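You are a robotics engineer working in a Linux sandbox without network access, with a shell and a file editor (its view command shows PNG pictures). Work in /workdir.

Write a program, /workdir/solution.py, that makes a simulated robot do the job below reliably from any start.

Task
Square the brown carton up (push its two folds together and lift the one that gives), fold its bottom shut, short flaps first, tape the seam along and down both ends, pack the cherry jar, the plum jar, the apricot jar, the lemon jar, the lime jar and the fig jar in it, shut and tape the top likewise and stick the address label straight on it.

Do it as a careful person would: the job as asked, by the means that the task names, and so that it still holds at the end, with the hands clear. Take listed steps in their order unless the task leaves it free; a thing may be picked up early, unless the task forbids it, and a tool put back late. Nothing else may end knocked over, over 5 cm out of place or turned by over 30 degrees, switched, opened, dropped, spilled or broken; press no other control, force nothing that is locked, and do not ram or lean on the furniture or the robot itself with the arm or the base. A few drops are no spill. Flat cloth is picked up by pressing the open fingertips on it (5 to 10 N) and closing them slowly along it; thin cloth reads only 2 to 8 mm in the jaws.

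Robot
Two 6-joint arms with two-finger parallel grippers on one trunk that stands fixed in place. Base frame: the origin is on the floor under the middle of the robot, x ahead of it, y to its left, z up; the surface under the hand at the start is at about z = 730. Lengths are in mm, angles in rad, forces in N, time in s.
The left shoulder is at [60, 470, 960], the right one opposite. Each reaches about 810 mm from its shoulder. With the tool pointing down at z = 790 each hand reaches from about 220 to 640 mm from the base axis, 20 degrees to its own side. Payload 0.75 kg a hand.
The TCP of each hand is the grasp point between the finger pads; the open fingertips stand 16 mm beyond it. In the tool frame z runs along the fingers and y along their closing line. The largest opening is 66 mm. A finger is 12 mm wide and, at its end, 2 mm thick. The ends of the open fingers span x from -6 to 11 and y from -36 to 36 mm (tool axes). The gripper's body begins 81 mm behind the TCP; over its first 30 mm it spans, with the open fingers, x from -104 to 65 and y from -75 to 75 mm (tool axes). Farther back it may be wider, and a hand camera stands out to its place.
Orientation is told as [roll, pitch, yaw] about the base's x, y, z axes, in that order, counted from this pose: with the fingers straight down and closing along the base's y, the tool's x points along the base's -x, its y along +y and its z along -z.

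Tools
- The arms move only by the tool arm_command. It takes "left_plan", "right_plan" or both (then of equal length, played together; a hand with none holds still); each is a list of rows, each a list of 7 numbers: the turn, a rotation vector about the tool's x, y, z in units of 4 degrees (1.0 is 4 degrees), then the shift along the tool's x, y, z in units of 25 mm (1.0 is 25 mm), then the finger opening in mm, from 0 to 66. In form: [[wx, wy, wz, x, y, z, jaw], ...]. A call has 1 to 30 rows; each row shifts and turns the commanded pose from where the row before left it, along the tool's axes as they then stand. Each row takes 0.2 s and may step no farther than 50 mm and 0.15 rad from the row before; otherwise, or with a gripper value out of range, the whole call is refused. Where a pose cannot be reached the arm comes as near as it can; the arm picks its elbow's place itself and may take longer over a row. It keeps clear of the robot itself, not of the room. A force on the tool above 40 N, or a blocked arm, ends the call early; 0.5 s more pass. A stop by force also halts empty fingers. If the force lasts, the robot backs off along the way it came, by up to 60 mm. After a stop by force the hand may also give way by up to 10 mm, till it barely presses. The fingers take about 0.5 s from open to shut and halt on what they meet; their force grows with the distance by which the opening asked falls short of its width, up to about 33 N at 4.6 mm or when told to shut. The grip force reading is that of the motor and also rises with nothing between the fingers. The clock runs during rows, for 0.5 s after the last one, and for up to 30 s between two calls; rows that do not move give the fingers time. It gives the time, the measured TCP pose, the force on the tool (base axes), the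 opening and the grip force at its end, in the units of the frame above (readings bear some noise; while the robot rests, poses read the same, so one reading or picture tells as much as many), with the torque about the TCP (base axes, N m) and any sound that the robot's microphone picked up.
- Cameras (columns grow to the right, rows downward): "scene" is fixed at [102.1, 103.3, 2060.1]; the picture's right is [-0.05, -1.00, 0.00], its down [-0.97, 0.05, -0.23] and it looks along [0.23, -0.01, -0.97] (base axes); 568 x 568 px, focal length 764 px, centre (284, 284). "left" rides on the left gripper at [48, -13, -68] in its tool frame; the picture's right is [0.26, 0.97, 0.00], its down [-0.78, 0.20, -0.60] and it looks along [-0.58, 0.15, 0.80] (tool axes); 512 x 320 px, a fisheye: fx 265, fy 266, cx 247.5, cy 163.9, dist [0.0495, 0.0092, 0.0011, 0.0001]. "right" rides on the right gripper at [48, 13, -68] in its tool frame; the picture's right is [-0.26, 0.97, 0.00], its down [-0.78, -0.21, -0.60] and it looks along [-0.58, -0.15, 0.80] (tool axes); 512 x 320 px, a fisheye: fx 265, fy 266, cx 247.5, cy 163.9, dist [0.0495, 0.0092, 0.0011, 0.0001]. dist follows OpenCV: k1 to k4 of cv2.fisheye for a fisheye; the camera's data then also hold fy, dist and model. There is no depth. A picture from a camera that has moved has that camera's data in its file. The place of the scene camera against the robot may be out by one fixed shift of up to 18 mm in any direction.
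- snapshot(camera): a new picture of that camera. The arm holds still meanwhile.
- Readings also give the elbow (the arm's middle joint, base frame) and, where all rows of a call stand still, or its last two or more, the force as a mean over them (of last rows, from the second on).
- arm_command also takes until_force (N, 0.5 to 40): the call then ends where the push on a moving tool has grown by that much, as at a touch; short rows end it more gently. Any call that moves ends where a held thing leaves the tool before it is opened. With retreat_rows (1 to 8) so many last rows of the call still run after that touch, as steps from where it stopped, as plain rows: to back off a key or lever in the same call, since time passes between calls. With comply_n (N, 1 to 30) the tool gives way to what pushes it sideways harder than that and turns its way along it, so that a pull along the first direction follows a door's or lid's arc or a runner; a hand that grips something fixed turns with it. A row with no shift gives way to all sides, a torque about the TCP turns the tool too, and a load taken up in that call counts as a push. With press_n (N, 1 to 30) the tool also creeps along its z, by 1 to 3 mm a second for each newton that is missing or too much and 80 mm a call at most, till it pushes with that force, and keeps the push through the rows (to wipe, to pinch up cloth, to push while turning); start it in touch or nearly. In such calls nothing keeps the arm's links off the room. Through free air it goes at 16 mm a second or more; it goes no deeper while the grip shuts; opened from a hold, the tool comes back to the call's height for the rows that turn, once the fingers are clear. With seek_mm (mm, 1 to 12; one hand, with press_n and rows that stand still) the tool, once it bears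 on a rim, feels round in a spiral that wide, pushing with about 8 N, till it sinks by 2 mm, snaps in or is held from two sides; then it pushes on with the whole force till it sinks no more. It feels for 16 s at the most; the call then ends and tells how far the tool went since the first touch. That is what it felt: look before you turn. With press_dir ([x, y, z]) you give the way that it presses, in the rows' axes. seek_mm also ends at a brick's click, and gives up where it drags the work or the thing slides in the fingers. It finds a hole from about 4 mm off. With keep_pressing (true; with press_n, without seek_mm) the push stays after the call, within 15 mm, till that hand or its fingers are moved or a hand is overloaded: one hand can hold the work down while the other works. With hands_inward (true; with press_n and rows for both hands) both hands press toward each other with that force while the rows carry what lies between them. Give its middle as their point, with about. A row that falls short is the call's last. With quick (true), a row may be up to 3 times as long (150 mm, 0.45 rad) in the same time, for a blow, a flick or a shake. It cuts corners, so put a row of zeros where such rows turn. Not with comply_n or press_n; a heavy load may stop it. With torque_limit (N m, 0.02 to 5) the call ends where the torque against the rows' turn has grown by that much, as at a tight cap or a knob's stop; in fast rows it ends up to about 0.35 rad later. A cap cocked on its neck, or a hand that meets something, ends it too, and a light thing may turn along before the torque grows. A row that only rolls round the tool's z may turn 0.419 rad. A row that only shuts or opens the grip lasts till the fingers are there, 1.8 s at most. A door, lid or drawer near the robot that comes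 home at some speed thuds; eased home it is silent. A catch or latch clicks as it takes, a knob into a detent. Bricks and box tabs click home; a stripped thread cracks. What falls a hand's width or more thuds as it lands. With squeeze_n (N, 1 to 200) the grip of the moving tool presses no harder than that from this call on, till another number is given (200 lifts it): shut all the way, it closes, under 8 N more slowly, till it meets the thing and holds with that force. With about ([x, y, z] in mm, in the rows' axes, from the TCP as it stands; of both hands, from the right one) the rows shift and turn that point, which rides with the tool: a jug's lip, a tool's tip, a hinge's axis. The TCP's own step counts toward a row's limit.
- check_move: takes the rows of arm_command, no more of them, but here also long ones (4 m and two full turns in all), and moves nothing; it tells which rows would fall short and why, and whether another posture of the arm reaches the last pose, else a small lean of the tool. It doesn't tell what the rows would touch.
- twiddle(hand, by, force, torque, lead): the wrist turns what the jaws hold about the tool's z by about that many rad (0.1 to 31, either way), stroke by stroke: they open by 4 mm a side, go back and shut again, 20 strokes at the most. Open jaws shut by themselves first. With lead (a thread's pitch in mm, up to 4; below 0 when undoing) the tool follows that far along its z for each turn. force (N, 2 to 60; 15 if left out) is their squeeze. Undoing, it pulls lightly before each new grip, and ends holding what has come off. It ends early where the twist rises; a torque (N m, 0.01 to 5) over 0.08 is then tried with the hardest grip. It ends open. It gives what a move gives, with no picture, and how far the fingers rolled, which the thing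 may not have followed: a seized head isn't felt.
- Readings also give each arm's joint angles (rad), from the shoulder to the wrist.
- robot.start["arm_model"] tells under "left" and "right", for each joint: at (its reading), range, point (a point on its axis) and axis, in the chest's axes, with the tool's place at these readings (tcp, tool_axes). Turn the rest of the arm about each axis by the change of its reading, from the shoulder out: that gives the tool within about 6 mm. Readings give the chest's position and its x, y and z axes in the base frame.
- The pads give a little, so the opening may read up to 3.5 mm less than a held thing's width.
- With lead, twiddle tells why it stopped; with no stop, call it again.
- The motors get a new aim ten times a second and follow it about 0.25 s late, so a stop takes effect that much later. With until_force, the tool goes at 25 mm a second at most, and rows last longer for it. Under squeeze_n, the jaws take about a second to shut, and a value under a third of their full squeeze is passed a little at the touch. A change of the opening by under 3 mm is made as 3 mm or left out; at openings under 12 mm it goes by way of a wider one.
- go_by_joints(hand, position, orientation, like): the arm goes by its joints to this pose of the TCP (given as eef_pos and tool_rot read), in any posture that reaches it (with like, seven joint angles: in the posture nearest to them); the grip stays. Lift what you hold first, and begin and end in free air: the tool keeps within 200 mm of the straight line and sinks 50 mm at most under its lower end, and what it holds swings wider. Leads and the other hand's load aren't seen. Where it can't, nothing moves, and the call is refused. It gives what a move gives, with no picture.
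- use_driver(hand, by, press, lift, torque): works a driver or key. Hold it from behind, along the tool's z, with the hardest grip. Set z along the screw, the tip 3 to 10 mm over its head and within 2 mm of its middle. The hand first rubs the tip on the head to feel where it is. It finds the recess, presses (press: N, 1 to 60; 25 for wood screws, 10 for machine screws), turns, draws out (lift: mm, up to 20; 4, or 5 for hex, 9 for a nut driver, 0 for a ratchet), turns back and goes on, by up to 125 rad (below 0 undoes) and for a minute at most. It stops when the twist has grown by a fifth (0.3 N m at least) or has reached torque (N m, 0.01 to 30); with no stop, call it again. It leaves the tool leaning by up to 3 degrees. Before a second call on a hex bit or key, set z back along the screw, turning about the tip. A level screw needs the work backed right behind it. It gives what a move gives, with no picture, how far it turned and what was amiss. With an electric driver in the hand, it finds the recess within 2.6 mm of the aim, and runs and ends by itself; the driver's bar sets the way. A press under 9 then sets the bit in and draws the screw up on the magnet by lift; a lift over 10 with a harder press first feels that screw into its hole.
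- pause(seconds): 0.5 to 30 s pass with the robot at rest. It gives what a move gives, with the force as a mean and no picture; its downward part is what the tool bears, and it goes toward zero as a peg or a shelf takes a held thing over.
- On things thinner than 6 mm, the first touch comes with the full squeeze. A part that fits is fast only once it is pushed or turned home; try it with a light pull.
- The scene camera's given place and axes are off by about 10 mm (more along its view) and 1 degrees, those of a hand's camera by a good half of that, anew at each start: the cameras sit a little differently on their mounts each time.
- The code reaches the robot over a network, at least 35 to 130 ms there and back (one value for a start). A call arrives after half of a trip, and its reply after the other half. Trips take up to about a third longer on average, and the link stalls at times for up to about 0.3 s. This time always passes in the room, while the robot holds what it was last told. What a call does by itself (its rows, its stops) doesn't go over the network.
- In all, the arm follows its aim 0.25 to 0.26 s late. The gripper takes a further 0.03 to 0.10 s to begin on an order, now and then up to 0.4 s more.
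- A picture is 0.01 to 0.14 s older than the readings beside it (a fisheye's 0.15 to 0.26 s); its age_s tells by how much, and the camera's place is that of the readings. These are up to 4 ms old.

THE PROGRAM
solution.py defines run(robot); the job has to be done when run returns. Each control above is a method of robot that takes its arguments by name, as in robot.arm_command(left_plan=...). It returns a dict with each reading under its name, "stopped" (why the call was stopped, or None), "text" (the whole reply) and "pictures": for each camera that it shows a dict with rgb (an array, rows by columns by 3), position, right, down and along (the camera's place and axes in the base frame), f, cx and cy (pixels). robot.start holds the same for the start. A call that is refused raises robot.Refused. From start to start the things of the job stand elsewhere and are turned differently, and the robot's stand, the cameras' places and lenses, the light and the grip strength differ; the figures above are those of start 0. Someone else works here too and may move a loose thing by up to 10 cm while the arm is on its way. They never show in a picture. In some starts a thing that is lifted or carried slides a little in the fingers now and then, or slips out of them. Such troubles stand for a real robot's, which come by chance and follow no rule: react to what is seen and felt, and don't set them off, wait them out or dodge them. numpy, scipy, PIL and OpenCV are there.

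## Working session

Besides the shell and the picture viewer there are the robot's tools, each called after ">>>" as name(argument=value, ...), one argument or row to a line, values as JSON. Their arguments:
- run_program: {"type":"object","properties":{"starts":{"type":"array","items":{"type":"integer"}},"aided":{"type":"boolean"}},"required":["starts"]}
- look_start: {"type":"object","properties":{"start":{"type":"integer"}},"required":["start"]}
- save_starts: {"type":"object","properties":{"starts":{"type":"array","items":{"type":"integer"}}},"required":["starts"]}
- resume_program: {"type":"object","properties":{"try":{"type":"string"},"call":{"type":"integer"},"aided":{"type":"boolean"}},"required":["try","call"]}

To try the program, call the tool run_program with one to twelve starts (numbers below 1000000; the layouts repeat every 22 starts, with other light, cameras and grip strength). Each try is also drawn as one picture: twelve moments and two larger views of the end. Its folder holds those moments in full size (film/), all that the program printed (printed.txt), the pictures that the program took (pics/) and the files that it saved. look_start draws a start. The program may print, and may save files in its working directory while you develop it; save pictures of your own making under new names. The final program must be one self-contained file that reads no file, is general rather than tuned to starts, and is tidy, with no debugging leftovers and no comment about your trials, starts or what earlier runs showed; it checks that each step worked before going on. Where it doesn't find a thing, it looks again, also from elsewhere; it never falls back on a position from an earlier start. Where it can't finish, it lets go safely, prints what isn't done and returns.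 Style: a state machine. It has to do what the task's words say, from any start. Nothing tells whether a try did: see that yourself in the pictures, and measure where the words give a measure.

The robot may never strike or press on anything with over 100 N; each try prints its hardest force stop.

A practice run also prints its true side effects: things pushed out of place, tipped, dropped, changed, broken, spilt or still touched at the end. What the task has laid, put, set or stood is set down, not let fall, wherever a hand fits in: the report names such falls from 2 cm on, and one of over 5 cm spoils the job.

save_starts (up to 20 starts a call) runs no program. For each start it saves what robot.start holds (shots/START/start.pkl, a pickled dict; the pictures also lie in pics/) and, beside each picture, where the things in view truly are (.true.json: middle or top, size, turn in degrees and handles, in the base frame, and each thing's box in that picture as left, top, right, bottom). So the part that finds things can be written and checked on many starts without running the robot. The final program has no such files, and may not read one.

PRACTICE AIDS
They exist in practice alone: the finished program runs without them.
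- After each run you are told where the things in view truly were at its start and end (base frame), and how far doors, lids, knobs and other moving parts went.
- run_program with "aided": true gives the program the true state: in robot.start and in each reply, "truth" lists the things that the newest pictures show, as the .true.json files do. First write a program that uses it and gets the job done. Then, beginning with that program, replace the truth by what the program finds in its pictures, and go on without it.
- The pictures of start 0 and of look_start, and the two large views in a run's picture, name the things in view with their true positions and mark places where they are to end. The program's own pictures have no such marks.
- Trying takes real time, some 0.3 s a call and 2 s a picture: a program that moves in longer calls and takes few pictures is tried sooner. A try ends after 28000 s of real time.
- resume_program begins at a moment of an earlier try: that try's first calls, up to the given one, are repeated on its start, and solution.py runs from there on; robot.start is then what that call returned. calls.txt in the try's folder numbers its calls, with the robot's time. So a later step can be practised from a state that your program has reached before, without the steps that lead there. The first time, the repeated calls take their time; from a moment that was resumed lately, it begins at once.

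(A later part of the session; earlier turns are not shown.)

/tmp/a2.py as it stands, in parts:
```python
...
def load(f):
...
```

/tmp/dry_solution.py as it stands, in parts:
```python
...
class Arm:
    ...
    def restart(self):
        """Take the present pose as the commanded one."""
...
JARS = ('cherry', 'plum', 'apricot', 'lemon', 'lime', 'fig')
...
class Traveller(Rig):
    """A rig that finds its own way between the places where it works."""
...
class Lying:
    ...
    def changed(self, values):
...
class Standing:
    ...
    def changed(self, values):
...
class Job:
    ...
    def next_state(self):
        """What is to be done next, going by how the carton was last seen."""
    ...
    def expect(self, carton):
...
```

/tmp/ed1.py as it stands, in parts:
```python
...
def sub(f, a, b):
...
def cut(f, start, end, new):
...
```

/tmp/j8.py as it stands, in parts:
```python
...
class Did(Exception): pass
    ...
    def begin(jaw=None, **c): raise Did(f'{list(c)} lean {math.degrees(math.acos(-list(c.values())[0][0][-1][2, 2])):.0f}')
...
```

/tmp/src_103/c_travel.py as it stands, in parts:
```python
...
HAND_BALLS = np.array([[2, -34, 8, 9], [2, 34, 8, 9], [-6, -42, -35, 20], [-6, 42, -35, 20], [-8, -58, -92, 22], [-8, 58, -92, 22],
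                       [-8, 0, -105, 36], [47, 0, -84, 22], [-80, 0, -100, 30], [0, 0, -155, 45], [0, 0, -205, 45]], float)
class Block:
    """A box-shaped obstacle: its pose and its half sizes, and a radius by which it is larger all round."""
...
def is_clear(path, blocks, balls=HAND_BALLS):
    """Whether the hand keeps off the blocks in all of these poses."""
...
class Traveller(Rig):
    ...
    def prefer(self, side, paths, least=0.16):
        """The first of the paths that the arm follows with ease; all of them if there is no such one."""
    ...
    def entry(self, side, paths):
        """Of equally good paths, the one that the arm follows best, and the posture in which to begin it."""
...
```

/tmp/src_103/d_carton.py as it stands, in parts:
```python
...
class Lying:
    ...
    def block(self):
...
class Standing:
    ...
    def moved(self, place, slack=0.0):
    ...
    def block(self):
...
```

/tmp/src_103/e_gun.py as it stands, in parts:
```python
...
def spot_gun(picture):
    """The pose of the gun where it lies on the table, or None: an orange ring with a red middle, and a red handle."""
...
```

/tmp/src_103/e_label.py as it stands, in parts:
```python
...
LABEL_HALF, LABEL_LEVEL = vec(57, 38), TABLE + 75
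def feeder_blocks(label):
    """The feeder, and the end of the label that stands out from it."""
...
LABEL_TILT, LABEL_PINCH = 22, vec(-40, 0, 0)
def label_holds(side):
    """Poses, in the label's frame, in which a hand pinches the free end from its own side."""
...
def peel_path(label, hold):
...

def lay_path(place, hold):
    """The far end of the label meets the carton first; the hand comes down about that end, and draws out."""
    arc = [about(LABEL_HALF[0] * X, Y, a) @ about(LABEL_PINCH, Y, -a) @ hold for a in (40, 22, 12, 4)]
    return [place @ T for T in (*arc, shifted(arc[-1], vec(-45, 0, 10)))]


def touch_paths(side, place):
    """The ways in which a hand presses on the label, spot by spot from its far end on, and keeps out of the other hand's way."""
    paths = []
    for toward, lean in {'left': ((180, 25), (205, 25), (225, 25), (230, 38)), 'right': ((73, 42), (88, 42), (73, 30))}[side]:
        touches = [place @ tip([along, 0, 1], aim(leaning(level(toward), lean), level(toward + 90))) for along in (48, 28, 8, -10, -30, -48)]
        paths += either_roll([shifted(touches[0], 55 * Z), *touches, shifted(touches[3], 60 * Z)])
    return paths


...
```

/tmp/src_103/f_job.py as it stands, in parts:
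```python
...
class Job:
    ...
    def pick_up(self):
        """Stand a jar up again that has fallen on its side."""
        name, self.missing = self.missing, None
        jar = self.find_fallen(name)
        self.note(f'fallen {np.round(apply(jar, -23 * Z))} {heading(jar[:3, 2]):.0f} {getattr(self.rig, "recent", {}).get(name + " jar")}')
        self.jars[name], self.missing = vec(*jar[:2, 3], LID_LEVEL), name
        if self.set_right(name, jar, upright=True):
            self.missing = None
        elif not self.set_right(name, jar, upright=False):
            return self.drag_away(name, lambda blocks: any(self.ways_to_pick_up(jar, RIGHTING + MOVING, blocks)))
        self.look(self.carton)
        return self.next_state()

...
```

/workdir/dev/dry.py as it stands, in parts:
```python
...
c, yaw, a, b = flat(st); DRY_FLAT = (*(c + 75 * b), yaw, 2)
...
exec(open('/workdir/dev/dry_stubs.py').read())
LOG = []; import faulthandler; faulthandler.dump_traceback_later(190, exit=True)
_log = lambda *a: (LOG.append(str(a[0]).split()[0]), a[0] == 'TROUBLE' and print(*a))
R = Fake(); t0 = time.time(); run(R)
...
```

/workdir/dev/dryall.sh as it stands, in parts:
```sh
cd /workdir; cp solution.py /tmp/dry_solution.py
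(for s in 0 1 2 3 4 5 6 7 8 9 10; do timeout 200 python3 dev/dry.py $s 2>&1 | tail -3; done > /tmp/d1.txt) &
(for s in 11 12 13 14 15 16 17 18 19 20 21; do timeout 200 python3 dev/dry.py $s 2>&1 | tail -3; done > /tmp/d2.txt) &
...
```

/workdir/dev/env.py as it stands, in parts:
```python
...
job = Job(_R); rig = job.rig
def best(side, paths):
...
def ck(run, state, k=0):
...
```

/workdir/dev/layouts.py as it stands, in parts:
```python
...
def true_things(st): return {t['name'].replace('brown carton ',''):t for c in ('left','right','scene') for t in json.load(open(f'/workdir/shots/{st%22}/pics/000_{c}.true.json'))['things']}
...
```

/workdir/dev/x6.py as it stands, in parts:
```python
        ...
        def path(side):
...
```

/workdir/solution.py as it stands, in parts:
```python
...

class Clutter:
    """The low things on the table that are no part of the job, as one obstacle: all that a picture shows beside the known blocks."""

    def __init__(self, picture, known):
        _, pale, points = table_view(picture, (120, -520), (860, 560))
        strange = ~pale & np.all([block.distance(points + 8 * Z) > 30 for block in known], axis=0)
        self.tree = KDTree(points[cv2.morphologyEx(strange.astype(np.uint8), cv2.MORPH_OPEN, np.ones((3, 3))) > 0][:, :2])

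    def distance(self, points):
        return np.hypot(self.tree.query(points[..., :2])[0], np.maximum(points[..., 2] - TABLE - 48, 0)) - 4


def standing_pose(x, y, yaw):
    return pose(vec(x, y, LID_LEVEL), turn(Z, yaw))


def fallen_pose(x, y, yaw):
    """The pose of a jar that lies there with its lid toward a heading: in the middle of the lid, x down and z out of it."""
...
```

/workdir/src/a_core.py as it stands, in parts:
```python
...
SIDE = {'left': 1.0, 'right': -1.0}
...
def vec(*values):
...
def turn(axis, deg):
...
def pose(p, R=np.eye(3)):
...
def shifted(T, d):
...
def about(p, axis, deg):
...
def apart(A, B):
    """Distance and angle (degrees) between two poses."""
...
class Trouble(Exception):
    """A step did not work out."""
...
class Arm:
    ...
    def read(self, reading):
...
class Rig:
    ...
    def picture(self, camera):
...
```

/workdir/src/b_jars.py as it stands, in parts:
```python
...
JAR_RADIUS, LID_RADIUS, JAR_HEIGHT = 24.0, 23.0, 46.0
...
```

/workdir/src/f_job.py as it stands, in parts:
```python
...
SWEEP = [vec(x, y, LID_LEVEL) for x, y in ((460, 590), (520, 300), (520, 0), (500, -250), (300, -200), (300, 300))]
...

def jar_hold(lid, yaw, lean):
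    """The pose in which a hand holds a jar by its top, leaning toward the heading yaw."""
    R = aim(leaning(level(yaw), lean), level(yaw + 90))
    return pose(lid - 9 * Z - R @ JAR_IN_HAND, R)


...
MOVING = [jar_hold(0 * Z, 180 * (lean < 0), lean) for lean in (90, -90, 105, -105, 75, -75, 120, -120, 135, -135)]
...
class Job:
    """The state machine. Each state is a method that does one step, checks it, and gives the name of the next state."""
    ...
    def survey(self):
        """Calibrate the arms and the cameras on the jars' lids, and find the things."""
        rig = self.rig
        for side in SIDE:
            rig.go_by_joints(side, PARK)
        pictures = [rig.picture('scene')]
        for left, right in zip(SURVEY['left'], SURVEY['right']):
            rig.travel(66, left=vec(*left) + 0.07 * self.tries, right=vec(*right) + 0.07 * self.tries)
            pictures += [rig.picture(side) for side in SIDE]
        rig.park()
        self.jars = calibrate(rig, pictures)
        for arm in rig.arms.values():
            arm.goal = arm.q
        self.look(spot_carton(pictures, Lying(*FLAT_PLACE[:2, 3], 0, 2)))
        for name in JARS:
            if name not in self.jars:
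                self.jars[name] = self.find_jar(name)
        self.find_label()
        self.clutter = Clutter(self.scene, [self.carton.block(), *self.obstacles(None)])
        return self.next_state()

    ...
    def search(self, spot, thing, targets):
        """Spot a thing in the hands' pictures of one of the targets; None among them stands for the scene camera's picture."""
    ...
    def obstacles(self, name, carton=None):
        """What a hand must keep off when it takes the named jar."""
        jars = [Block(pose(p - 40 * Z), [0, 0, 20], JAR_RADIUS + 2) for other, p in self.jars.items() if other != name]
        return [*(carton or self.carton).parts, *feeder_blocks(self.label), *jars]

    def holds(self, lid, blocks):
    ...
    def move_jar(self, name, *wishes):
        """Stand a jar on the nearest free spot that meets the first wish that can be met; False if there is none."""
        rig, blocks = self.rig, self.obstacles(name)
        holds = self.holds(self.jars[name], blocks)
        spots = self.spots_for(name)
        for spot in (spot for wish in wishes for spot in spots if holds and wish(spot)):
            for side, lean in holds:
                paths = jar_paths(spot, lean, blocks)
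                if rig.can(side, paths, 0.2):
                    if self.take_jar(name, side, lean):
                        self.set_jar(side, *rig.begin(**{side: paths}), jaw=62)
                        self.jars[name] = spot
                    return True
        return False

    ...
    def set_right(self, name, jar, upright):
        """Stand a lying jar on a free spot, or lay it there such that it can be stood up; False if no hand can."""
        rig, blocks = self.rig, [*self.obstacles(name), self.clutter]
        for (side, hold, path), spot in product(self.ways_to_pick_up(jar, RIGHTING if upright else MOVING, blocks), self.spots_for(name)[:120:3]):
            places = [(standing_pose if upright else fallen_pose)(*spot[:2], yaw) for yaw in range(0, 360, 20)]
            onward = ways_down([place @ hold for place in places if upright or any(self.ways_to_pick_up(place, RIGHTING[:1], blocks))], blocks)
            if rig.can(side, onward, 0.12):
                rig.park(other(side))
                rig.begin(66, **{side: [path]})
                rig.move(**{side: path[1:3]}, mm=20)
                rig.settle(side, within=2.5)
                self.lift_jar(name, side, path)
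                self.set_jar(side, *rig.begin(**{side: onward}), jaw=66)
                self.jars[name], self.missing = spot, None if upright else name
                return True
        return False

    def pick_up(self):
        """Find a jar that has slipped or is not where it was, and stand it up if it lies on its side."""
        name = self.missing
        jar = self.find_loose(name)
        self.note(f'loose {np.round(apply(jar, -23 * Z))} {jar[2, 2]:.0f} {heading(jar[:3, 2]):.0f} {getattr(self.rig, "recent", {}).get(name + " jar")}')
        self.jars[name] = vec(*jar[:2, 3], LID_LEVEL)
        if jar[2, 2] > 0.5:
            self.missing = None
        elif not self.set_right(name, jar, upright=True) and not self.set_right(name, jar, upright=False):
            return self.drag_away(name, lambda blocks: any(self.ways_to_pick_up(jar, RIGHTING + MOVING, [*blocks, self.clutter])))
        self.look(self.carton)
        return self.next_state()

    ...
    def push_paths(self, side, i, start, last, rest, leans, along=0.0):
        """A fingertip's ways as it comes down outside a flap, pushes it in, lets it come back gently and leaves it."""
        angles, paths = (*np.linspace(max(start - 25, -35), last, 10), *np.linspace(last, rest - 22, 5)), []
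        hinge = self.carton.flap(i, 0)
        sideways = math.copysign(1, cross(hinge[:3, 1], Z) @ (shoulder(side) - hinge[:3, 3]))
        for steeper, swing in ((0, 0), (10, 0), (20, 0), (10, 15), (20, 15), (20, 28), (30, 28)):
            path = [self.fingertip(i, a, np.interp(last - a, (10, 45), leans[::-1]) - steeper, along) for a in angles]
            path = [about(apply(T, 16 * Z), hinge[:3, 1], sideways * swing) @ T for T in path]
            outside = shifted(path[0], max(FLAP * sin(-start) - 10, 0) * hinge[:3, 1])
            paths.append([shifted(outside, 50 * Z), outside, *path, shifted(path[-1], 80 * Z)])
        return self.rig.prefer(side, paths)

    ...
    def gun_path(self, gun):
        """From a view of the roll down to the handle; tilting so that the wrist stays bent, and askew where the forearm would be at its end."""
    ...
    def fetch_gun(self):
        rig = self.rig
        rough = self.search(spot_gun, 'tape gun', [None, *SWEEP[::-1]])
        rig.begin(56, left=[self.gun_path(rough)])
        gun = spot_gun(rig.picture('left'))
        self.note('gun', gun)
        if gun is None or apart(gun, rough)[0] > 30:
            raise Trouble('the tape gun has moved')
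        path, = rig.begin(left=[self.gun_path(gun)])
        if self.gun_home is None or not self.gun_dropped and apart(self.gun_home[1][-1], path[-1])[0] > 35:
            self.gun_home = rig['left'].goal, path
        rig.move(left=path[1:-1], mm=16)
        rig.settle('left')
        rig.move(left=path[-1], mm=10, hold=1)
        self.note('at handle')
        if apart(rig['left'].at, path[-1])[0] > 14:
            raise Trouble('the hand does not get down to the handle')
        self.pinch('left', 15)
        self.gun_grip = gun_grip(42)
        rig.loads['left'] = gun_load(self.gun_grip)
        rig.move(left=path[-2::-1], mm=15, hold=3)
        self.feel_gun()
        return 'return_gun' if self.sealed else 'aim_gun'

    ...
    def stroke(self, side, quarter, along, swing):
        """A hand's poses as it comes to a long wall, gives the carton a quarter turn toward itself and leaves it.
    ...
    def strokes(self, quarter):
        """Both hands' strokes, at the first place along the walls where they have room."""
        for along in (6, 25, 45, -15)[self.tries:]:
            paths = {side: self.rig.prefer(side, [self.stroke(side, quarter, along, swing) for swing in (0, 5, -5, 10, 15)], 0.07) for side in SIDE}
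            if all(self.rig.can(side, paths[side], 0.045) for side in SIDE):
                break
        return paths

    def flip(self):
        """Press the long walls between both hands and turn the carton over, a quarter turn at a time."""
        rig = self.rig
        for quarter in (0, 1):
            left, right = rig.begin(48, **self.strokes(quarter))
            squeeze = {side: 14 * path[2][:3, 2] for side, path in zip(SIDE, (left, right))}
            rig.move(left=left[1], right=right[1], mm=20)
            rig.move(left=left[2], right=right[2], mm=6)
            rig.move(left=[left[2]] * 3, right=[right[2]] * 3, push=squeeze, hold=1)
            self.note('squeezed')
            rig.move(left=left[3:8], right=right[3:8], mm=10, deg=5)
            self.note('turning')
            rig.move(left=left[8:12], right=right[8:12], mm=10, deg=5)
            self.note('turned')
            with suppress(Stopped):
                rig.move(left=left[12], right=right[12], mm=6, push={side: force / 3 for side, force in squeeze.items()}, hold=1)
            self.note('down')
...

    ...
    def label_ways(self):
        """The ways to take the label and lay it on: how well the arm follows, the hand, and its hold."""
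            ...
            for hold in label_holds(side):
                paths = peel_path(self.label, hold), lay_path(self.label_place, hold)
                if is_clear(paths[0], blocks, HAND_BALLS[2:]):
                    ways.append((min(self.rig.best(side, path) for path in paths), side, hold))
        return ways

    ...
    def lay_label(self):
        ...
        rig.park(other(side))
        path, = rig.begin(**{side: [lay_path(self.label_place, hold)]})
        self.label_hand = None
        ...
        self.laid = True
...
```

```bash
cd /workdir; cp -r src /tmp/src_104; cat > /tmp/e5.py <<'EOF'
exec(open('/tmp/ed1.py').read())
J='/workdir/src/f_job.py'; L='/workdir/src/e_label.py'
# flip
cut(J, '        """Both hands\' strokes, at the first place', '    def flip(self):', '''        """Both hands' strokes, at the first place along the walls where they have room, or else where they have the most."""
        rig = self.rig
        options = [{side: rig.prefer(side, [self.stroke(side, quarter, along, swing) for swing in (0, 5, -5, 10, 15)], 0.07) for side in SIDE}
                   for along in (6, 25, 45, -15)[self.tries:]]
        return max(options, key=lambda paths: min(0.05, *[max(rig.best(side, path) for path in paths[side]) for side in SIDE]))

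''')
# far-spread flaps
sub(J, '''        angles, paths = (*np.linspace(max(start - 25, -35), last, 10), *np.linspace(last, rest - 22, 5)), []
''', '''        first = max(start - 25, np.interp(start, (-68, -44), (-75, -35)))
        angles, paths = (*np.linspace(first, last, 10), *np.linspace(last, rest - 22, 5)), []
''')
# gun
cut(J, "        rough = self.search(spot_gun, 'tape gun'", "        path, = rig.begin(left=[self.gun_path(gun)])", '''        gun = self.search(spot_gun, 'tape gun', [None, *SWEEP[::-1]])
        for _ in range(3):
            rig.begin(56, left=[self.gun_path(gun)])
            rough, gun = gun, spot_gun(rig.picture('left'))
            self.note('gun', gun)
            if gun is None:
                raise Trouble('the tape gun does not show under the hand')
            if apart(gun, rough)[0] < 30:
                break
''')
# clutter
sub(J, "[self.carton.block(), *self.obstacles(None)])", "[self.carton.block(), *feeder_blocks(self.label), *map(jar_block, self.jars.values())])")
sub(J, '''        jars = [Block(pose(p - 40 * Z), [0, 0, 20], JAR_RADIUS + 2) for other, p in self.jars.items() if other != name]
        return [*(carton or self.carton).parts, *feeder_blocks(self.label), *jars]
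''', '''        jars = [jar_block(lid) for other, lid in self.jars.items() if other != name]
        return [*(carton or self.carton).parts, *feeder_blocks(self.label), *jars, self.clutter]
''')
sub(J, '''def jar_hold(lid, yaw, lean):''', '''def jar_block(lid):
    return Block(pose(lid - 40 * Z), [0, 0, 20], JAR_RADIUS + 2)


def jar_hold(lid, yaw, lean):''')
sub(J, "rig, blocks = self.rig, [*self.obstacles(name), self.clutter]", "rig, blocks = self.rig, self.obstacles(name)")
sub(J, "RIGHTING + MOVING, [*blocks, self.clutter])", "RIGHTING + MOVING, blocks)")
# label
cut(L, 'def lay_path(place, hold):', 'def touch_paths', '''def lay_path(side, place, hold):
    """The far end of the label meets the carton first; the hand comes down about that end, and draws out.

    The left hand reaches across the carton, so it tips up on the way to keep its body off the card.
    """
    steeper = {'left': 0.5, 'right': 0}[side]
    arc = [about(LABEL_HALF[0] * X, Y, a) @ about(LABEL_PINCH, Y, steeper * (40 - a) - a) @ hold for a in (40, 22, 12, 4)]
    return [place @ T for T in (*arc, shifted(arc[-1], vec(-45, 0, 10)))]


''')
sub(J, '''                paths = peel_path(self.label, hold), lay_path(self.label_place, hold)
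                if is_clear(paths[0], blocks, HAND_BALLS[2:]):
                    ways.append((min(self.rig.best(side, path) for path in paths), side, hold))
''', '''                peel, lay = peel_path(self.label, hold), lay_path(side, self.label_place, hold)
                if is_clear(peel, blocks, HAND_BALLS[2:]) and is_clear(lay, blocks[:1], HAND_BALLS[4:]):
                    ways.append((min(self.rig.best(side, peel), self.rig.best(side, lay)), side, hold))
''')
sub(J, "[lay_path(self.label_place, hold)]", "[lay_path(side, self.label_place, hold)]")
EOF
python3 /tmp/e5.py; cat > /tmp/l4.py <<'EOF'
exec(open('dev/env.py').read()); Job.lay=None
sys.path.insert(0,'dev')
from layouts import true_things
ck('104_start131','fetch_label',0)
for st in (21,17,3,4,14):
  t = true_things(st).get('address label')
  job.label = pose([*t['centre'][:2], LABEL_LEVEL], turn(Z, (t['yaw']+90+90)%180-90))
  for cp in [(361,43,36),(350,35,42),(372,48,32),(375,30,42),(380,55,35)]:
    job.carton = job.carton.moved(cp)
    print(st, cp, [f"{s[0]}{[k for k,h in enumerate(label_holds(s)) if np.allclose(h,hold)][0]}:{e:.2f}" for e,s,hold in job.label_ways() if e>0])
ck('104_start135','flip',0); job.tries=0
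import time; t=time.time(); P=job.strokes(0); print(time.time()-t, {s:(len(P[s]), rig.entry(s,P[s])[0], P[s][0][2][:3,3]) for s in SIDE})
EOF
timeout 300 python3 /tmp/l4.py; grep -n "Clutter" dev/*.py
```

```text
21 (361, 43, 36) ['l1:0.28', 'l3:0.30', 'l4:0.23']
21 (350, 35, 42) ['l0:0.32', 'l1:0.27', 'l3:0.13', 'l4:0.23']
21 (372, 48, 32) ['l1:0.29', 'l4:0.23']
21 (375, 30, 42) ['l1:0.32', 'l4:0.23']
21 (380, 55, 35) ['l1:0.32', 'l4:0.23']
17 (361, 43, 36) ['r0:0.35', 'r4:0.35', 'r6:0.29', 'r7:0.29', 'r8:0.17', 'r9:0.17']
17 (350, 35, 42) ['r0:0.35', 'r4:0.35', 'r6:0.29', 'r7:0.29', 'r8:0.17', 'r9:0.17']
17 (372, 48, 32) ['r0:0.35', 'r4:0.35', 'r6:0.29', 'r7:0.29', 'r8:0.17', 'r9:0.17']
17 (375, 30, 42) ['r4:0.35', 'r6:0.29', 'r7:0.29', 'r8:0.17', 'r9:0.17']
17 (380, 55, 35) ['r0:0.35', 'r4:0.35', 'r6:0.29', 'r7:0.29', 'r8:0.17', 'r9:0.17']
3 (361, 43, 36) ['r0:0.35', 'r1:0.35', 'r2:0.35', 'r3:0.26', 'r4:0.29', 'r5:0.29', 'r6:0.14', 'r7:0.14', 'r10:0.22', 'r11:0.12']
3 (350, 35, 42) ['r0:0.35', 'r1:0.35', 'r2:0.35', 'r3:0.33', 'r4:0.29', 'r5:0.29', 'r6:0.14', 'r7:0.14', 'r10:0.27', 'r11:0.15']
3 (372, 48, 32) ['r0:0.35', 'r1:0.35', 'r2:0.35', 'r3:0.27', 'r4:0.29', 'r5:0.29', 'r6:0.14', 'r7:0.14', 'r10:0.23', 'r11:0.13']
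3 (375, 30, 42) ['r0:0.35', 'r1:0.35', 'r2:0.35', 'r3:0.35', 'r4:0.29', 'r5:0.29', 'r6:0.14', 'r7:0.14', 'r10:0.35', 'r11:0.35']
3 (380, 55, 35) ['r0:0.35', 'r1:0.35', 'r2:0.35', 'r3:0.35', 'r4:0.29', 'r5:0.29', 'r6:0.14', 'r7:0.14', 'r10:0.35', 'r11:0.27']
4 (361, 43, 36) ['r0:0.33', 'r1:0.33', 'r2:0.30', 'r3:0.26', 'r4:0.31', 'r5:0.31', 'r6:0.24', 'r7:0.24', 'r8:0.11', 'r9:0.11', 'r10:0.19']
4 (350, 35, 42) ['r0:0.33', 'r1:0.33', 'r2:0.30', 'r3:0.30', 'r4:0.31', 'r5:0.31', 'r6:0.24', 'r7:0.24', 'r8:0.11', 'r9:0.11', 'r10:0.19', 'r11:0.15']
4 (372, 48, 32) ['r0:0.33', 'r1:0.33', 'r2:0.30', 'r3:0.27', 'r4:0.31', 'r5:0.31', 'r6:0.24', 'r7:0.24', 'r8:0.11', 'r9:0.11', 'r10:0.19']
4 (375, 30, 42) ['r0:0.33', 'r1:0.33', 'r2:0.30', 'r3:0.30', 'r4:0.31', 'r5:0.31', 'r6:0.24', 'r7:0.24', 'r8:0.11', 'r9:0.11']
4 (380, 55, 35) ['r0:0.33', 'r1:0.33', 'r2:0.30', 'r3:0.30', 'r4:0.31', 'r5:0.31', 'r6:0.24', 'r7:0.24', 'r8:0.11', 'r9:0.11', 'r10:0.19']
14 (361, 43, 36) ['r0:0.34', 'r1:0.34', 'r2:0.35', 'r3:0.26', 'r4:0.28', 'r5:0.28', 'r6:0.16', 'r7:0.16', 'r10:0.22', 'r11:0.12']
14 (350, 35, 42) ['r0:0.34', 'r1:0.34', 'r2:0.35', 'r3:0.33', 'r4:0.28', 'r5:0.28', 'r6:0.16', 'r7:0.16', 'r10:0.27', 'r11:0.15']
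14 (372, 48, 32) ['r0:0.34', 'r1:0.34', 'r2:0.35', 'r3:0.27', 'r4:0.28', 'r5:0.28', 'r6:0.16', 'r7:0.16', 'r10:0.23', 'r11:0.13']
14 (375, 30, 42) ['r0:0.34', 'r1:0.34', 'r2:0.35', 'r3:0.35', 'r4:0.28', 'r5:0.28', 'r6:0.16', 'r7:0.16', 'r10:0.30']
14 (380, 55, 35) ['r0:0.34', 'r1:0.34', 'r2:0.35', 'r3:0.35', 'r4:0.28', 'r5:0.28', 'r6:0.16', 'r7:0.16', 'r10:0.30', 'r11:0.27']
0.4064443111419678 {'left': (5, array([ 0.99,  0.29,  2.74, -0.02, -1.45,  1.57]), array([286.59, 122.78, 883.  ])), 'right': (1, array([ 0.48,  0.99,  1.07,  1.49,  1.72, -0.5 ]), array([400.93, -26.45, 883.  ]))}
```

```bash
cd /workdir; cat > /tmp/tab.py <<'EOF'
exec(open('dev/env.py').read()); Job.lay=None
import os, collections
tab=collections.defaultdict(list); offs={}; guns=[]
for f in sorted(glob.glob('runs/09[5-9]*/ck_*.pkl')+glob.glob('runs/10*/ck_*.pkl')):
    try: job, st = pickle.load(open(f,'rb'))
    except Exception as e: continue
    run=f.split('/')[1]
    if job.carton is None: continue
    offs[run.split('start')[1]] = {s: job.rig[s].offset for s in SIDE}
    c=job.carton
    if job.visits[st, job.seams] <= 1 or st in ('crease','spread'):
        tab[st, job.seams, getattr(c,'rim',0)].append(c.values)
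pickle.dump((dict(tab), offs), open('/tmp/tab.pkl','wb'))
for k,v in tab.items():
    v=np.array(v)
    if len(v)>5: print(k, len(v), np.round(v.mean(0)[:4]), np.round(v.std(0)[:4]), np.round(v.min(0)[:4]), np.round(v.max(0)[:4]))
O=np.degrees(np.array([[o[s] for s in SIDE] for o in offs.values()])); print(len(O), O.std(0), np.abs(O).max(0))
EOF
timeout 550 python3 /tmp/tab.py
```

```text
('make_room', 0, 0) 72 [402. 275.  -8.   2.] [40. 46. 14.  0.] [287. 224. -38.   1.] [474. 414.  16.   2.]
('recover', 0, 0) 17 [408. 268.  11.  12.] [36. 72. 55. 28.] [321. 203. -38.   0.] [474. 412. 164.  90.]
('slide', 0, 0) 69 [400. 273.  -8.   2.] [39. 43. 14.  0.] [287. 226. -38.   1.] [475. 414.  16.   2.]
('square', 0, 0) 68 [408. 211. -12.   2.] [2. 2. 1. 0.] [405. 206. -15.   2.] [414. 216. -10.   2.]
('stand', 0, 0) 67 [390. 184.  -7.  87.] [ 6. 37. 28.  1.] [361. 166. -13.  82.] [419. 409. 164.  90.]
('crease', 0, 917.0) 130 [354. 117.  49.  -7.] [5. 7. 1. 2.] [341. 103.  45. -14.] [367. 133.  54.  -3.]
('fold_short', 0, 917.0) 65 [350. 117.  50.  -6.] [2. 2. 1. 1.] [342. 113.  48.  -9.] [353. 122.  52.  -3.]
('fold_long', 0, 917.0) 65 [353. 117.  48.  -3.] [15.  6.  3.  2.] [336.  87.  45.  -4.] [465. 141.  68.   9.]
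('fold_last', 0, 917.0) 65 [337.  48.  37.  -0.] [ 4. 10.  2.  1.] [323.  36.  31.  -3.] [348. 121.  50.   1.]
('press_long', 0, 917.0) 64 [339.  43.  37.  -0.] [4. 3. 2. 1.] [323.  34.  31.  -2.] [347.  50.  40.   2.]
('fetch_gun', 0, 917.0) 64 [341.  42.  37.  -0.] [5. 3. 2. 1.] [325.  33.  31.  -2.] [351.  49.  41.   4.]
('aim_gun', 0, 917.0) 64 [341.  42.  37.  -0.] [5. 3. 2. 1.] [325.  33.  31.  -2.] [351.  49.  41.   4.]
('hold_shut', 0, 917.0) 64 [341.  42.  37.  -0.] [5. 3. 2. 1.] [325.  33.  31.  -2.] [351.  49.  41.   4.]
('tape', 0, 917.0) 64 [341.  42.  37.  -0.] [5. 4. 2. 1.] [325.  33.  31.  -4.] [351.  49.  41.   4.]
('return_gun', 0, 917.0) 64 [341.  42.  37.  -0.] [5. 4. 2. 1.] [325.  33.  31.  -4.] [351.  49.  41.   4.]
('flip', 1, 917.0) 60 [341.  43.  38.  -1.] [7. 5. 2. 1.] [313.  23.  32.  -2.] [351.  53.  44.   1.]
('draw_near', 1, 845.0) 57 [384.  90.  12.   1.] [6. 2. 1. 1.] [377.  87.   8.  -1.] [427.  98.  13.   2.]
('spread', 1, 845.0) 110 [345.   3.  44.  -0.] [2. 3. 1. 1.] [337.  -3.  43.  -3.] [350.   9.  46.   1.]
('pack', 1, 845.0) 55 [344.   3.  44.   0.] [3. 3. 1. 0.] [336.  -5.  42.  -0.] [351.   9.  46.   2.]
('fold_short', 1, 845.0) 44 [341.   3.  44.   0.] [6. 7. 2. 0.] [321.  -9.  37.  -0.] [352.  20.  49.   2.]
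('raise_long', 1, 845.0) 43 [344.   6.  44.   0.] [8. 9. 2. 0.] [320.  -9.  37.  -1.] [359.  33.  49.   1.]
('fold_over', 1, 845.0) 43 [363.  36.  36.  -0.] [4. 4. 1. 0.] [354.  28.  35.  -2.] [374.  44.  38.   0.]
('recover', 1, 845.0) 38 [348.  12.  42.   0.] [10. 17.  6.  0.] [339.  -4.  12.  -1.] [385.  90.  47.   2.]
('fetch_gun', 1, 845.0) 38 [364.  33.  39.  -0.] [6. 7. 2. 1.] [353.  10.  36.  -8.] [383.  45.  43.   1.]
('aim_gun', 1, 845.0) 38 [364.  33.  39.  -0.] [6. 7. 2. 1.] [353.  10.  36.  -8.] [383.  45.  43.   1.]
('hold_shut', 1, 845.0) 38 [364.  33.  39.  -0.] [6. 7. 2. 1.] [353.  10.  36.  -8.] [383.  45.  43.   1.]
('tape', 1, 845.0) 38 [364.  34.  39.   0.] [6. 7. 2. 1.] [352.  10.  35.  -1.] [382.  45.  43.   3.]
('return_gun', 1, 845.0) 38 [364.  34.  39.   0.] [6. 7. 2. 1.] [352.  10.  35.  -1.] [382.  45.  43.   3.]
('fetch_label', 2, 845.0) 37 [365.  34.  39.   0.] [6. 7. 2. 1.] [353.  11.  35.  -1.] [382.  45.  42.   1.]
('lay_label', 2, 845.0) 37 [365.  34.  39.   0.] [6. 7. 2. 1.] [353.  11.  35.  -1.] [382.  45.  42.   1.]
('recover', 0, 917.0) 8 [354.  48.  41.   1.] [42. 15. 10.  3.] [327.  37.  36.  -2.] [465.  87.  68.   9.]
('check_label', 2, 845.0) 35 [365.  34.  39.   0.] [6. 7. 2. 1.] [353.  11.  35.  -1.] [382.  45.  42.   1.]
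('press_long', 1, 845.0) 31 [367.  32.  38.   0.] [5. 4. 2. 0.] [357.  22.  36.  -1.] [382.  41.  43.   1.]
('smooth_label', 2, 845.0) 29 [365.  36.  38.   0.] [7. 5. 2. 1.] [353.  26.  35.  -1.] [382.  45.  42.   1.]
('check_tape', 0, 917.0) 36 [343.  41.  38.  -1.] [4. 4. 1. 1.] [325.  34.  35.  -4.] [351.  49.  41.   1.]
('check_tape', 1, 845.0) 23 [365.  36.  38.   1.] [7. 5. 2. 1.] [352.  26.  35.  -1.] [382.  45.  42.   3.]
('lay', 1, 845.0) 23 [342.   4.  44.   0.] [2. 5. 1. 0.] [336.  -4.  42.  -1.] [347.  16.  45.   2.]
('pick_up', 1, 845.0) 21 [343.   7.  44.   0.] [4. 8. 2. 0.] [339.  -3.  42.  -0.] [358.  29.  49.   1.]
68 [[0.85 0.22 0.29 2.69 1.39 2.86]
 [0.99 0.28 0.39 2.61 1.02 1.66]] [[2.41 0.76 1.21 6.22 3.13 7.1 ]
 [2.54 0.96 0.83 4.88 2.36 3.93]]
```

```bash
cd /workdir; python3 - <<'EOF'
s=open('dev/dry.py').read()
s=s.replace("LOG = []; import faulthandler", '''class Clutter:
    def __init__(s, *a): y = {21: -185, 3: -285, 14: -285}.get(st, -335); s.b = Block(pose([430, y, 740]), [110, 2, 10], 28)
    def distance(s, p): return s.b.distance(p)
if len(sys.argv) > 2 and sys.argv[2].isdigit():
    rng = np.random.default_rng(int(sys.argv[2]) * 100 + st); TAB, _ = pickle.load(open('/tmp/tab.pkl', 'rb')); _cal = calibrate
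    def calibrate(rig, pictures):
        for a in rig.arms.values(): a.offset = np.radians(rng.normal(size=6) * (1.1, 0.3, 0.4, 3.2, 1.4, 3.0)); a.restart()
        return _cal(rig, pictures)
    _st = Job.step
    def _st3(self, state):
        key = state, self.seams, getattr(self.carton, 'rim', 0)
        if state in ('square', 'stand', 'fold_short', 'fold_long', 'fold_last', 'press_long', 'fetch_gun', 'flip', 'raise_long', 'fold_over', 'fetch_label') or state in ('crease', 'spread', 'pack') and self.visits[state, self.seams] == 1:
            V = np.array(TAB[key]); V = V[np.abs(V[:, :3] - np.median(V[:, :3], 0)).max(1) < 35]; v = self.carton.values.copy(); v[:4] = V[rng.integers(len(V))][:4] + rng.normal(size=4) * (2, 2, 0.7, 0.3)
            self.expect(self.carton.changed(v))
        return _st(self, state)
    Job.step = _st3
LOG = []; import faulthandler''')
s=s.replace("a[0] == 'TROUBLE' and print(*a))", "a[0] == 'TROUBLE' and print(*a, np.round(JOB.carton.values[:4]), {k: np.round(np.degrees(x.offset)).tolist() for k, x in G.arms.items()}))")
open('dev/dry.py','w').write(s)
EOF
python3 dev/mk.py troubles=0; cp solution.py /tmp/dry_solution.py; time (timeout 200 python3 dev/dry.py 21 1 2>&1 | tail -5)
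```

```text
TROUBLE hold_shut the right hand has no way to work at [404.  99. 946.] [2153, 908, 846] [379.  43.  43.   1.] {'left': [-0.0, -0.0, 0.0, -3.0, 2.0, 2.0], 'right': [1.0, -0.0, 1.0, -1.0, -1.0, 2.0]}
hold_shut: the right hand has no way to work at [404.  99. 946.]
stopped hold_shut
start 21: hold_shut t=1018 jar moves 13 slides 2 cpu 23 {'square': (-18, 81)}
real	0m23.133s
user	0m23.217s
sys	0m0.078s
```

```bash
cd /workdir; cat > dev/dryrand.sh <<'EOF'
cd /workdir; cp solution.py /tmp/dry_solution.py
(for k in $@; do for s in 0 1 2 3 4 5 6 7 8 9 10; do timeout 200 python3 dev/dry.py $s $k 2>&1 | grep -E "^(TROUBLE|start|Trace|[A-Za-z]*Error)" | sed "s/^/k$k /"; done; done > /tmp/d1.txt) &
(for k in $@; do for s in 11 12 13 14 15 16 17 18 19 20 21; do timeout 200 python3 dev/dry.py $s $k 2>&1 | grep -E "^(TROUBLE|start|Trace|[A-Za-z]*Error)" | sed "s/^/k$k /"; done; done > /tmp/d2.txt) &
wait; cat /tmp/d1.txt /tmp/d2.txt | cut -c1-260
EOF
timeout 570 sh dev/dryrand.sh 1 2
```

```text
k1 start 0: check_label t=1098 jar moves 10 slides 1 cpu 9 {'square': (-11, 86)}
k1 start 1: check_label t=1132 jar moves 11 slides 1 cpu 9 {'square': (-14, 95)}
k1 start 2: check_label t=1064 jar moves 8 slides 1 cpu 8 {'square': (-25, 93)}
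k1 start 3: check_label t=1094 jar moves 9 slides 2 cpu 9 {'square': (-29, 99)}
k1 start 4: check_label t=1091 jar moves 9 slides 1 cpu 9 {'square': (-24, 99)}
k1 start 5: check_label t=1107 jar moves 9 slides 1 cpu 8 {'square': (-20, 91)}
k1 start 6: check_label t=1153 jar moves 12 slides 1 cpu 9 {'square': (-27, 105)}
k1 start 7: check_label t=1074 jar moves 8 slides 1 cpu 8 {'square': (-23, 96)}
k1 start 8: check_label t=1103 jar moves 10 slides 1 cpu 8 {'square': (-44, 98)}
k1 start 9: check_label t=1107 jar moves 10 slides 1 cpu 8 {'square': (-27, 88)}
k1 start 10: check_label t=1129 jar moves 10 slides 1 cpu 8 {'square': (-22, 95)}
k2 start 0: check_label t=1092 jar moves 10 slides 1 cpu 8 {'square': (-22, 88)}
k2 start 1: check_label t=1121 jar moves 11 slides 1 cpu 8 {'square': (-34, 94)}
k2 start 2: check_label t=1065 jar moves 8 slides 1 cpu 7 {'square': (-34, 100)}
k2 start 3: check_label t=1122 jar moves 10 slides 2 cpu 8 {'square': (-16, 95)}
k2 start 4: check_label t=1089 jar moves 9 slides 1 cpu 9 {'square': (-28, 110)}
k2 start 5: check_label t=1087 jar moves 9 slides 1 cpu 8 {'square': (-18, 97)}
k2 start 6: check_label t=1168 jar moves 12 slides 1 cpu 9 {'square': (-26, 99)}
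k2 start 7: check_label t=1074 jar moves 8 slides 1 cpu 8 {'square': (-24, 84)}
k2 start 8: check_label t=1111 jar moves 10 slides 1 cpu 9 {'square': (-17, 88)}
k2 start 9: check_label t=1118 jar moves 10 slides 1 cpu 9 {'square': (-17, 95)}
k2 start 10: check_label t=1127 jar moves 10 slides 1 cpu 9 {'square': (-12, 94)}
k1 start 11: check_label t=1101 jar moves 10 slides 1 cpu 9 {'square': (-18, 76)}
k1 start 12: check_label t=1099 jar moves 9 slides 1 cpu 10 {'square': (-9, 80)}
k1 start 13: check_label t=1108 jar moves 10 slides 1 cpu 10 {'square': (-33, 100)}
k1 start 14: check_label t=1135 jar moves 11 slides 2 cpu 9 {'square': (-13, 86)}
k1 start 15: check_label t=1135 jar moves 11 slides 1 cpu 9 {'square': (-28, 102)}
k1 start 16: check_label t=1094 jar moves 10 slides 1 cpu 8 {'square': (-15, 73), 'return_gun': (-7, 404)}
k1 start 17: check_label t=1103 jar moves 10 slides 1 cpu 8 {'square': (-19, 106)}
k1 start 18: check_label t=1104 jar moves 10 slides 1 cpu 9 {'square': (-16, 79), 'return_gun': (-7, 402)}
k1 start 19: check_label t=1092 jar moves 10 slides 1 cpu 8 {'square': (-13, 84)}
k1 start 20: check_label t=1131 jar moves 11 slides 1 cpu 8 {'square': (-15, 85)}
k1 TROUBLE hold_shut the right hand has no way to work at [404.  99. 946.] [2153, 908, 846] [379.  43.  43.   1.] {'left': [-0.0, -0.0, 0.0, -3.0, 2.0, 2.0], 'right': [1.0, -0.0, 1.0, -1.0, -1.0, 2.0]}
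k1 start 21: hold_shut t=1018 jar moves 13 slides 2 cpu 20 {'square': (-18, 81)}
k2 start 11: check_label t=1105 jar moves 10 slides 1 cpu 7 {'square': (-10, 92)}
k2 start 12: check_label t=1093 jar moves 9 slides 1 cpu 9 {'square': (-17, 101)}
k2 start 13: check_label t=1132 jar moves 11 slides 1 cpu 8 {'square': (-22, 107)}
k2 start 14: check_label t=1164 jar moves 11 slides 2 cpu 9 {'square': (-35, 101)}
k2 start 15: check_label t=1128 jar moves 11 slides 1 cpu 9 {'square': (-22, 105)}
k2 start 16: check_label t=1104 jar moves 10 slides 1 cpu 8 {'square': (-22, 103)}
k2 start 17: check_label t=1111 jar moves 10 slides 1 cpu 8 {'square': (-11, 80)}
k2 start 18: check_label t=1109 jar moves 10 slides 1 cpu 9 {'square': (-29, 97)}
k2 start 19: check_label t=1111 jar moves 10 slides 1 cpu 10 {'square': (-9, 103)}
k2 start 20: check_label t=1135 jar moves 11 slides 1 cpu 9 {'square': (-18, 89)}
k2 start 21: check_label t=1191 jar moves 12 slides 2 cpu 23 {'square': (-25, 93)}
```

```bash
cd /workdir; python3 - <<'EOF'
s=open('dev/dry.py').read()
s=s.replace("rng.normal(size=4) * (2, 2, 0.7, 0.3)", "rng.normal(size=4) * (2, 2, 0.7, 0.3) * (3 if FAST and state != 'square' else 1)")
s=s.replace("    _st = Job.step\n", "    _st = Job.step; FAST = 'fast' in sys.argv\n    if FAST: JARS = []; Job.follow_jars = lambda s: None; Traveller.route = lambda s, side, q: [q]\n")
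s=s.replace("        key = state, self.seams", "        if FAST and state == 'draw_near' and self.visits[state, 1] == 1: self.jars = {'x': vec(600, -300, 776)}; self.clear_away = lambda h: False\n        if FAST and state == 'pack': self.jars = {}; return self.next_state()\n        key = state, self.seams")
open('dev/dry.py','w').write(s)
EOF
time (timeout 200 python3 dev/dry.py 2 1 fast 2>&1 | tail -5)
cat > dev/dryfast.sh <<'EOF'
cd /workdir; cp solution.py /tmp/dry_solution.py
(for k in $(seq $1 2 $2); do timeout 200 python3 dev/dry.py $((k % 22)) $k fast 2>&1 | grep -E "^(TROUBLE|Trace|[A-Za-z]*Error)" | sed "s/^/k$k /"; done > /tmp/d1.txt) &
(for k in $(seq $(($1+1)) 2 $2); do timeout 200 python3 dev/dry.py $((k % 22)) $k fast 2>&1 | grep -E "^(TROUBLE|Trace|[A-Za-z]*Error)" | sed "s/^/k$k /"; done > /tmp/d2.txt) &
wait; cat /tmp/d1.txt /tmp/d2.txt | sort -k3,3 | sed "s/\.0,/,/g; s/'//g" | cut -c1-220
EOF
timeout 540 sh dev/dryfast.sh 1 160
```

```text
The carton is packed, taped and labelled.
start 2: check_label t=839 jar moves 0 slides 1 cpu 4 {'square': (-25, 93)}
k10 TROUBLE aim_gun the left hand has no way to work at [ 196.  -84. 1061.] [2144, 908, 846] [367.  34.  33.  -1.] {left: [-2, 0, -0, -3, 1, -5.0], right: [0, 0, -0, 1, -0, -5.0]}
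k103 TROUBLE aim_gun the left hand has no way to work at [ 196.  -88. 1060.] [2144, 908, 846] [369.  28.  32.  -0.] {left: [1, 0, -0, 1, -0, 1.0], right: [1, -0, 0, 8, 0, -0.0]}
k110 TROUBLE aim_gun the left hand has no way to work at [ 200.  -77. 1061.] [2144, 908, 846] [368.  46.  34.   1.] {left: [-0, 0, 0, -6, -1, -5.0], right: [2, 0, -0, 2, 1, 2.0]}
k121 TROUBLE aim_gun the left hand has no way to work at [ 197. -105. 1060.] [2144, 908, 846] [352.  33.  40.  -1.] {left: [-1, 0, -1, -3, 2, 1.0], right: [-1, 0, 1, -5, 1, -0.0]}
k124 TROUBLE aim_gun the left hand has no way to work at [ 180.  -75. 1061.] [2144, 908, 846] [353.  41.  32.  -2.] {left: [0, 0, -0, -3, -1, -2.0], right: [2, 1, 1, 0, -0, 1.0]}
k130 TROUBLE aim_gun the left hand has no way to work at [ 190.  -92. 1061.] [2144, 908, 846] [354.  36.  36.   0.] {left: [-1, -0, 0, -3, -2, 1.0], right: [-2, -0, 0, 3, -1, -2.0]}
k135 TROUBLE aim_gun the left hand has no way to work at [ 201. -105. 1060.] [2144, 908, 846] [352.  38.  41.  -0.] {left: [-1, -0, 0, -5, 1, 3.0], right: [-0, 0, -0, -1, -2, 5.0]}
k145 TROUBLE aim_gun the left hand has no way to work at [ 204. -107. 1132.] [2144, 908, 846] [350.  39.  43.  -2.] {left: [2, 0, -1, 2, 2, 4.0], right: [-1, 0, 0, -8, 1, 2.0]}
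k157 TROUBLE aim_gun the left hand has no way to work at [ 205. -113. 1060.] [2144, 908, 846] [373.   8.  34.   0.] {left: [-1, -1, -1, 0, 2, 3.0], right: [0, -0, 0, 8, 0, -1.0]}
k44 TROUBLE aim_gun the left hand has no way to work at [ 173.  -87. 1133.] [2144, 908, 846] [336.  41.  36.  -0.] {left: [0, -1, 0, -7, 2, -0.0], right: [-0, -0, -0, 1, -1, -1.0]}
k46 TROUBLE aim_gun the left hand has no way to work at [ 179.  -75. 1061.] [2144, 908, 846] [354.  38.  31.  -0.] {left: [0, -1, 0, -1, 3, -7.0], right: [0, 1, 0, -1, -2, 1.0]}
k59 TROUBLE aim_gun the left hand has no way to work at [ 194. -107. 1132.] [2144, 908, 846] [348.  32.  40.   2.] {left: [2, -0, -0, 2, -1, 4.0], right: [0, -0, -1, -3, -1, 6.0]}
k65 TROUBLE aim_gun the left hand has no way to work at [ 216.  -99. 1132.] [2144, 908, 846] [360.  51.  45.  -1.] {left: [-2, 1, 0, 3, -2, 1.0], right: [-3, -1, 0, -3, -1, 1.0]}
k69 TROUBLE aim_gun the left hand has no way to work at [ 177.  -79. 1060.] [2144, 908, 846] [345.  42.  34.   0.] {left: [-3, -0, -1, -1, 2, 0.0], right: [-1, -0, 0, 7, -0, 7.0]}
k73 TROUBLE aim_gun the left hand has no way to work at [ 206. -105. 1132.] [2144, 908, 846] [344.  50.  47.  -1.] {left: [-0, -0, -0, -4, 0, 3.0], right: [-1, 0, -0, 3, 0, 2.0]}
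k76 TROUBLE aim_gun the left hand has no way to work at [ 199.  -94. 1061.] [2144, 908, 846] [360.  37.  37.   1.] {left: [-2, -0, -0, -7, 0, 3.0], right: [2, 0, 0, 4, 0, -2.0]}
k9 TROUBLE aim_gun the left hand has no way to work at [ 197.  -87. 1060.] [2144, 908, 846] [359.  41.  37.   0.] {left: [-1, 0, -0, -4, 1, -1.0], right: [-1, -1, -0, 2, -1, -0.0]}
k93 TROUBLE aim_gun the left hand has no way to work at [ 199.  -82. 1060.] [2144, 908, 846] [365.  44.  35.  -0.] {left: [-1, -1, -1, -3, -1, 5.0], right: [1, 0, 0, 3, 1, 2.0]}
k95 TROUBLE aim_gun the left hand has no way to work at [ 188. -115. 1132.] [2144, 908, 846] [343.  24.  40.   1.] {left: [1, 0, -0, 1, 2, 1.0], right: [-0, 0, 0, 1, 0, 5.0]}
k100 TROUBLE hold_shut the right hand has no way to work at [409. 112. 946.] [2153, 908, 846] [382.  57.  41.   0.] {left: [2, 0, -0, -5, -3, -5.0], right: [-2, -0, 0, -1, -2, 3.0]}
k115 TROUBLE hold_shut the right hand has no way to work at [420. 100. 946.] [2153, 908, 846] [394.  45.  42.   1.] {left: [0, -0, -0, 5, -2, 4.0], right: [2, 0, 0, -4, 4, 1.0]}
k146 TROUBLE hold_shut the right hand has no way to work at [417.  91. 946.] [2153, 908, 846] [392.  35.  43.   1.] {left: [-1, 0, 0, 5, -2, 6.0], right: [1, -0, 0, -3, 0, 1.0]}
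k15 TROUBLE hold_shut the right hand has no way to work at [404.  95. 946.] [2153, 908, 846] [382.  38.  46.   0.] {left: [-1, -0, -1, -3, 1, 3.0], right: [0, -0, -0, -3, 1, -4.0]}
k29 TROUBLE hold_shut the right hand has no way to work at [406. 102. 946.] [2153, 908, 846] [382.  46.  43.   1.] {left: [1, 0, -0, 6, -1, -2.0], right: [0, 0, 0, 2, 1, 5.0]}
k55 TROUBLE hold_shut the right hand has no way to work at [390. 109. 946.] [2153, 908, 846] [366.  53.  44.   0.] {left: [0, 0, 0, -4, -0, 1.0], right: [-2, -0, 1, 2, -2, 2.0]}
k91 TROUBLE hold_shut the right hand has no way to work at [403. 100. 946.] [2153, 908, 846] [380.  43.  45.  -1.] {left: [0, -0, 0, 4, -2, 2.0], right: [-2, -0, 0, -5, 0, -2.0]}
k98 TROUBLE hold_shut the right hand has no way to work at [406.  95. 946.] [2153, 908, 846] [384.  38.  45.   1.] {left: [-1, -0, 0, -1, -1, -0.0], right: [-1, 0, 0, -1, 1, -4.0]}
k137 TROUBLE spread the left hand has no way to work at [312.  51. 968.] [2323, 908, 846] [346.   9.  37.   1.] {left: [0, 0, 1, -7, 3, 2.0], right: [1, -0, 0, 1, -1, 3.0]}
k131 TROUBLE tape the right hand cannot reach [469.  22. 879.] [2210, 392] [385.  28.  44.  -1.] {left: [0, 0, 0, 5, 0, 0.0], right: [-1, 0, 0, 2, -0, 1.0]}
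real	0m4.273s
user	0m4.421s
sys	0m0.042s
```

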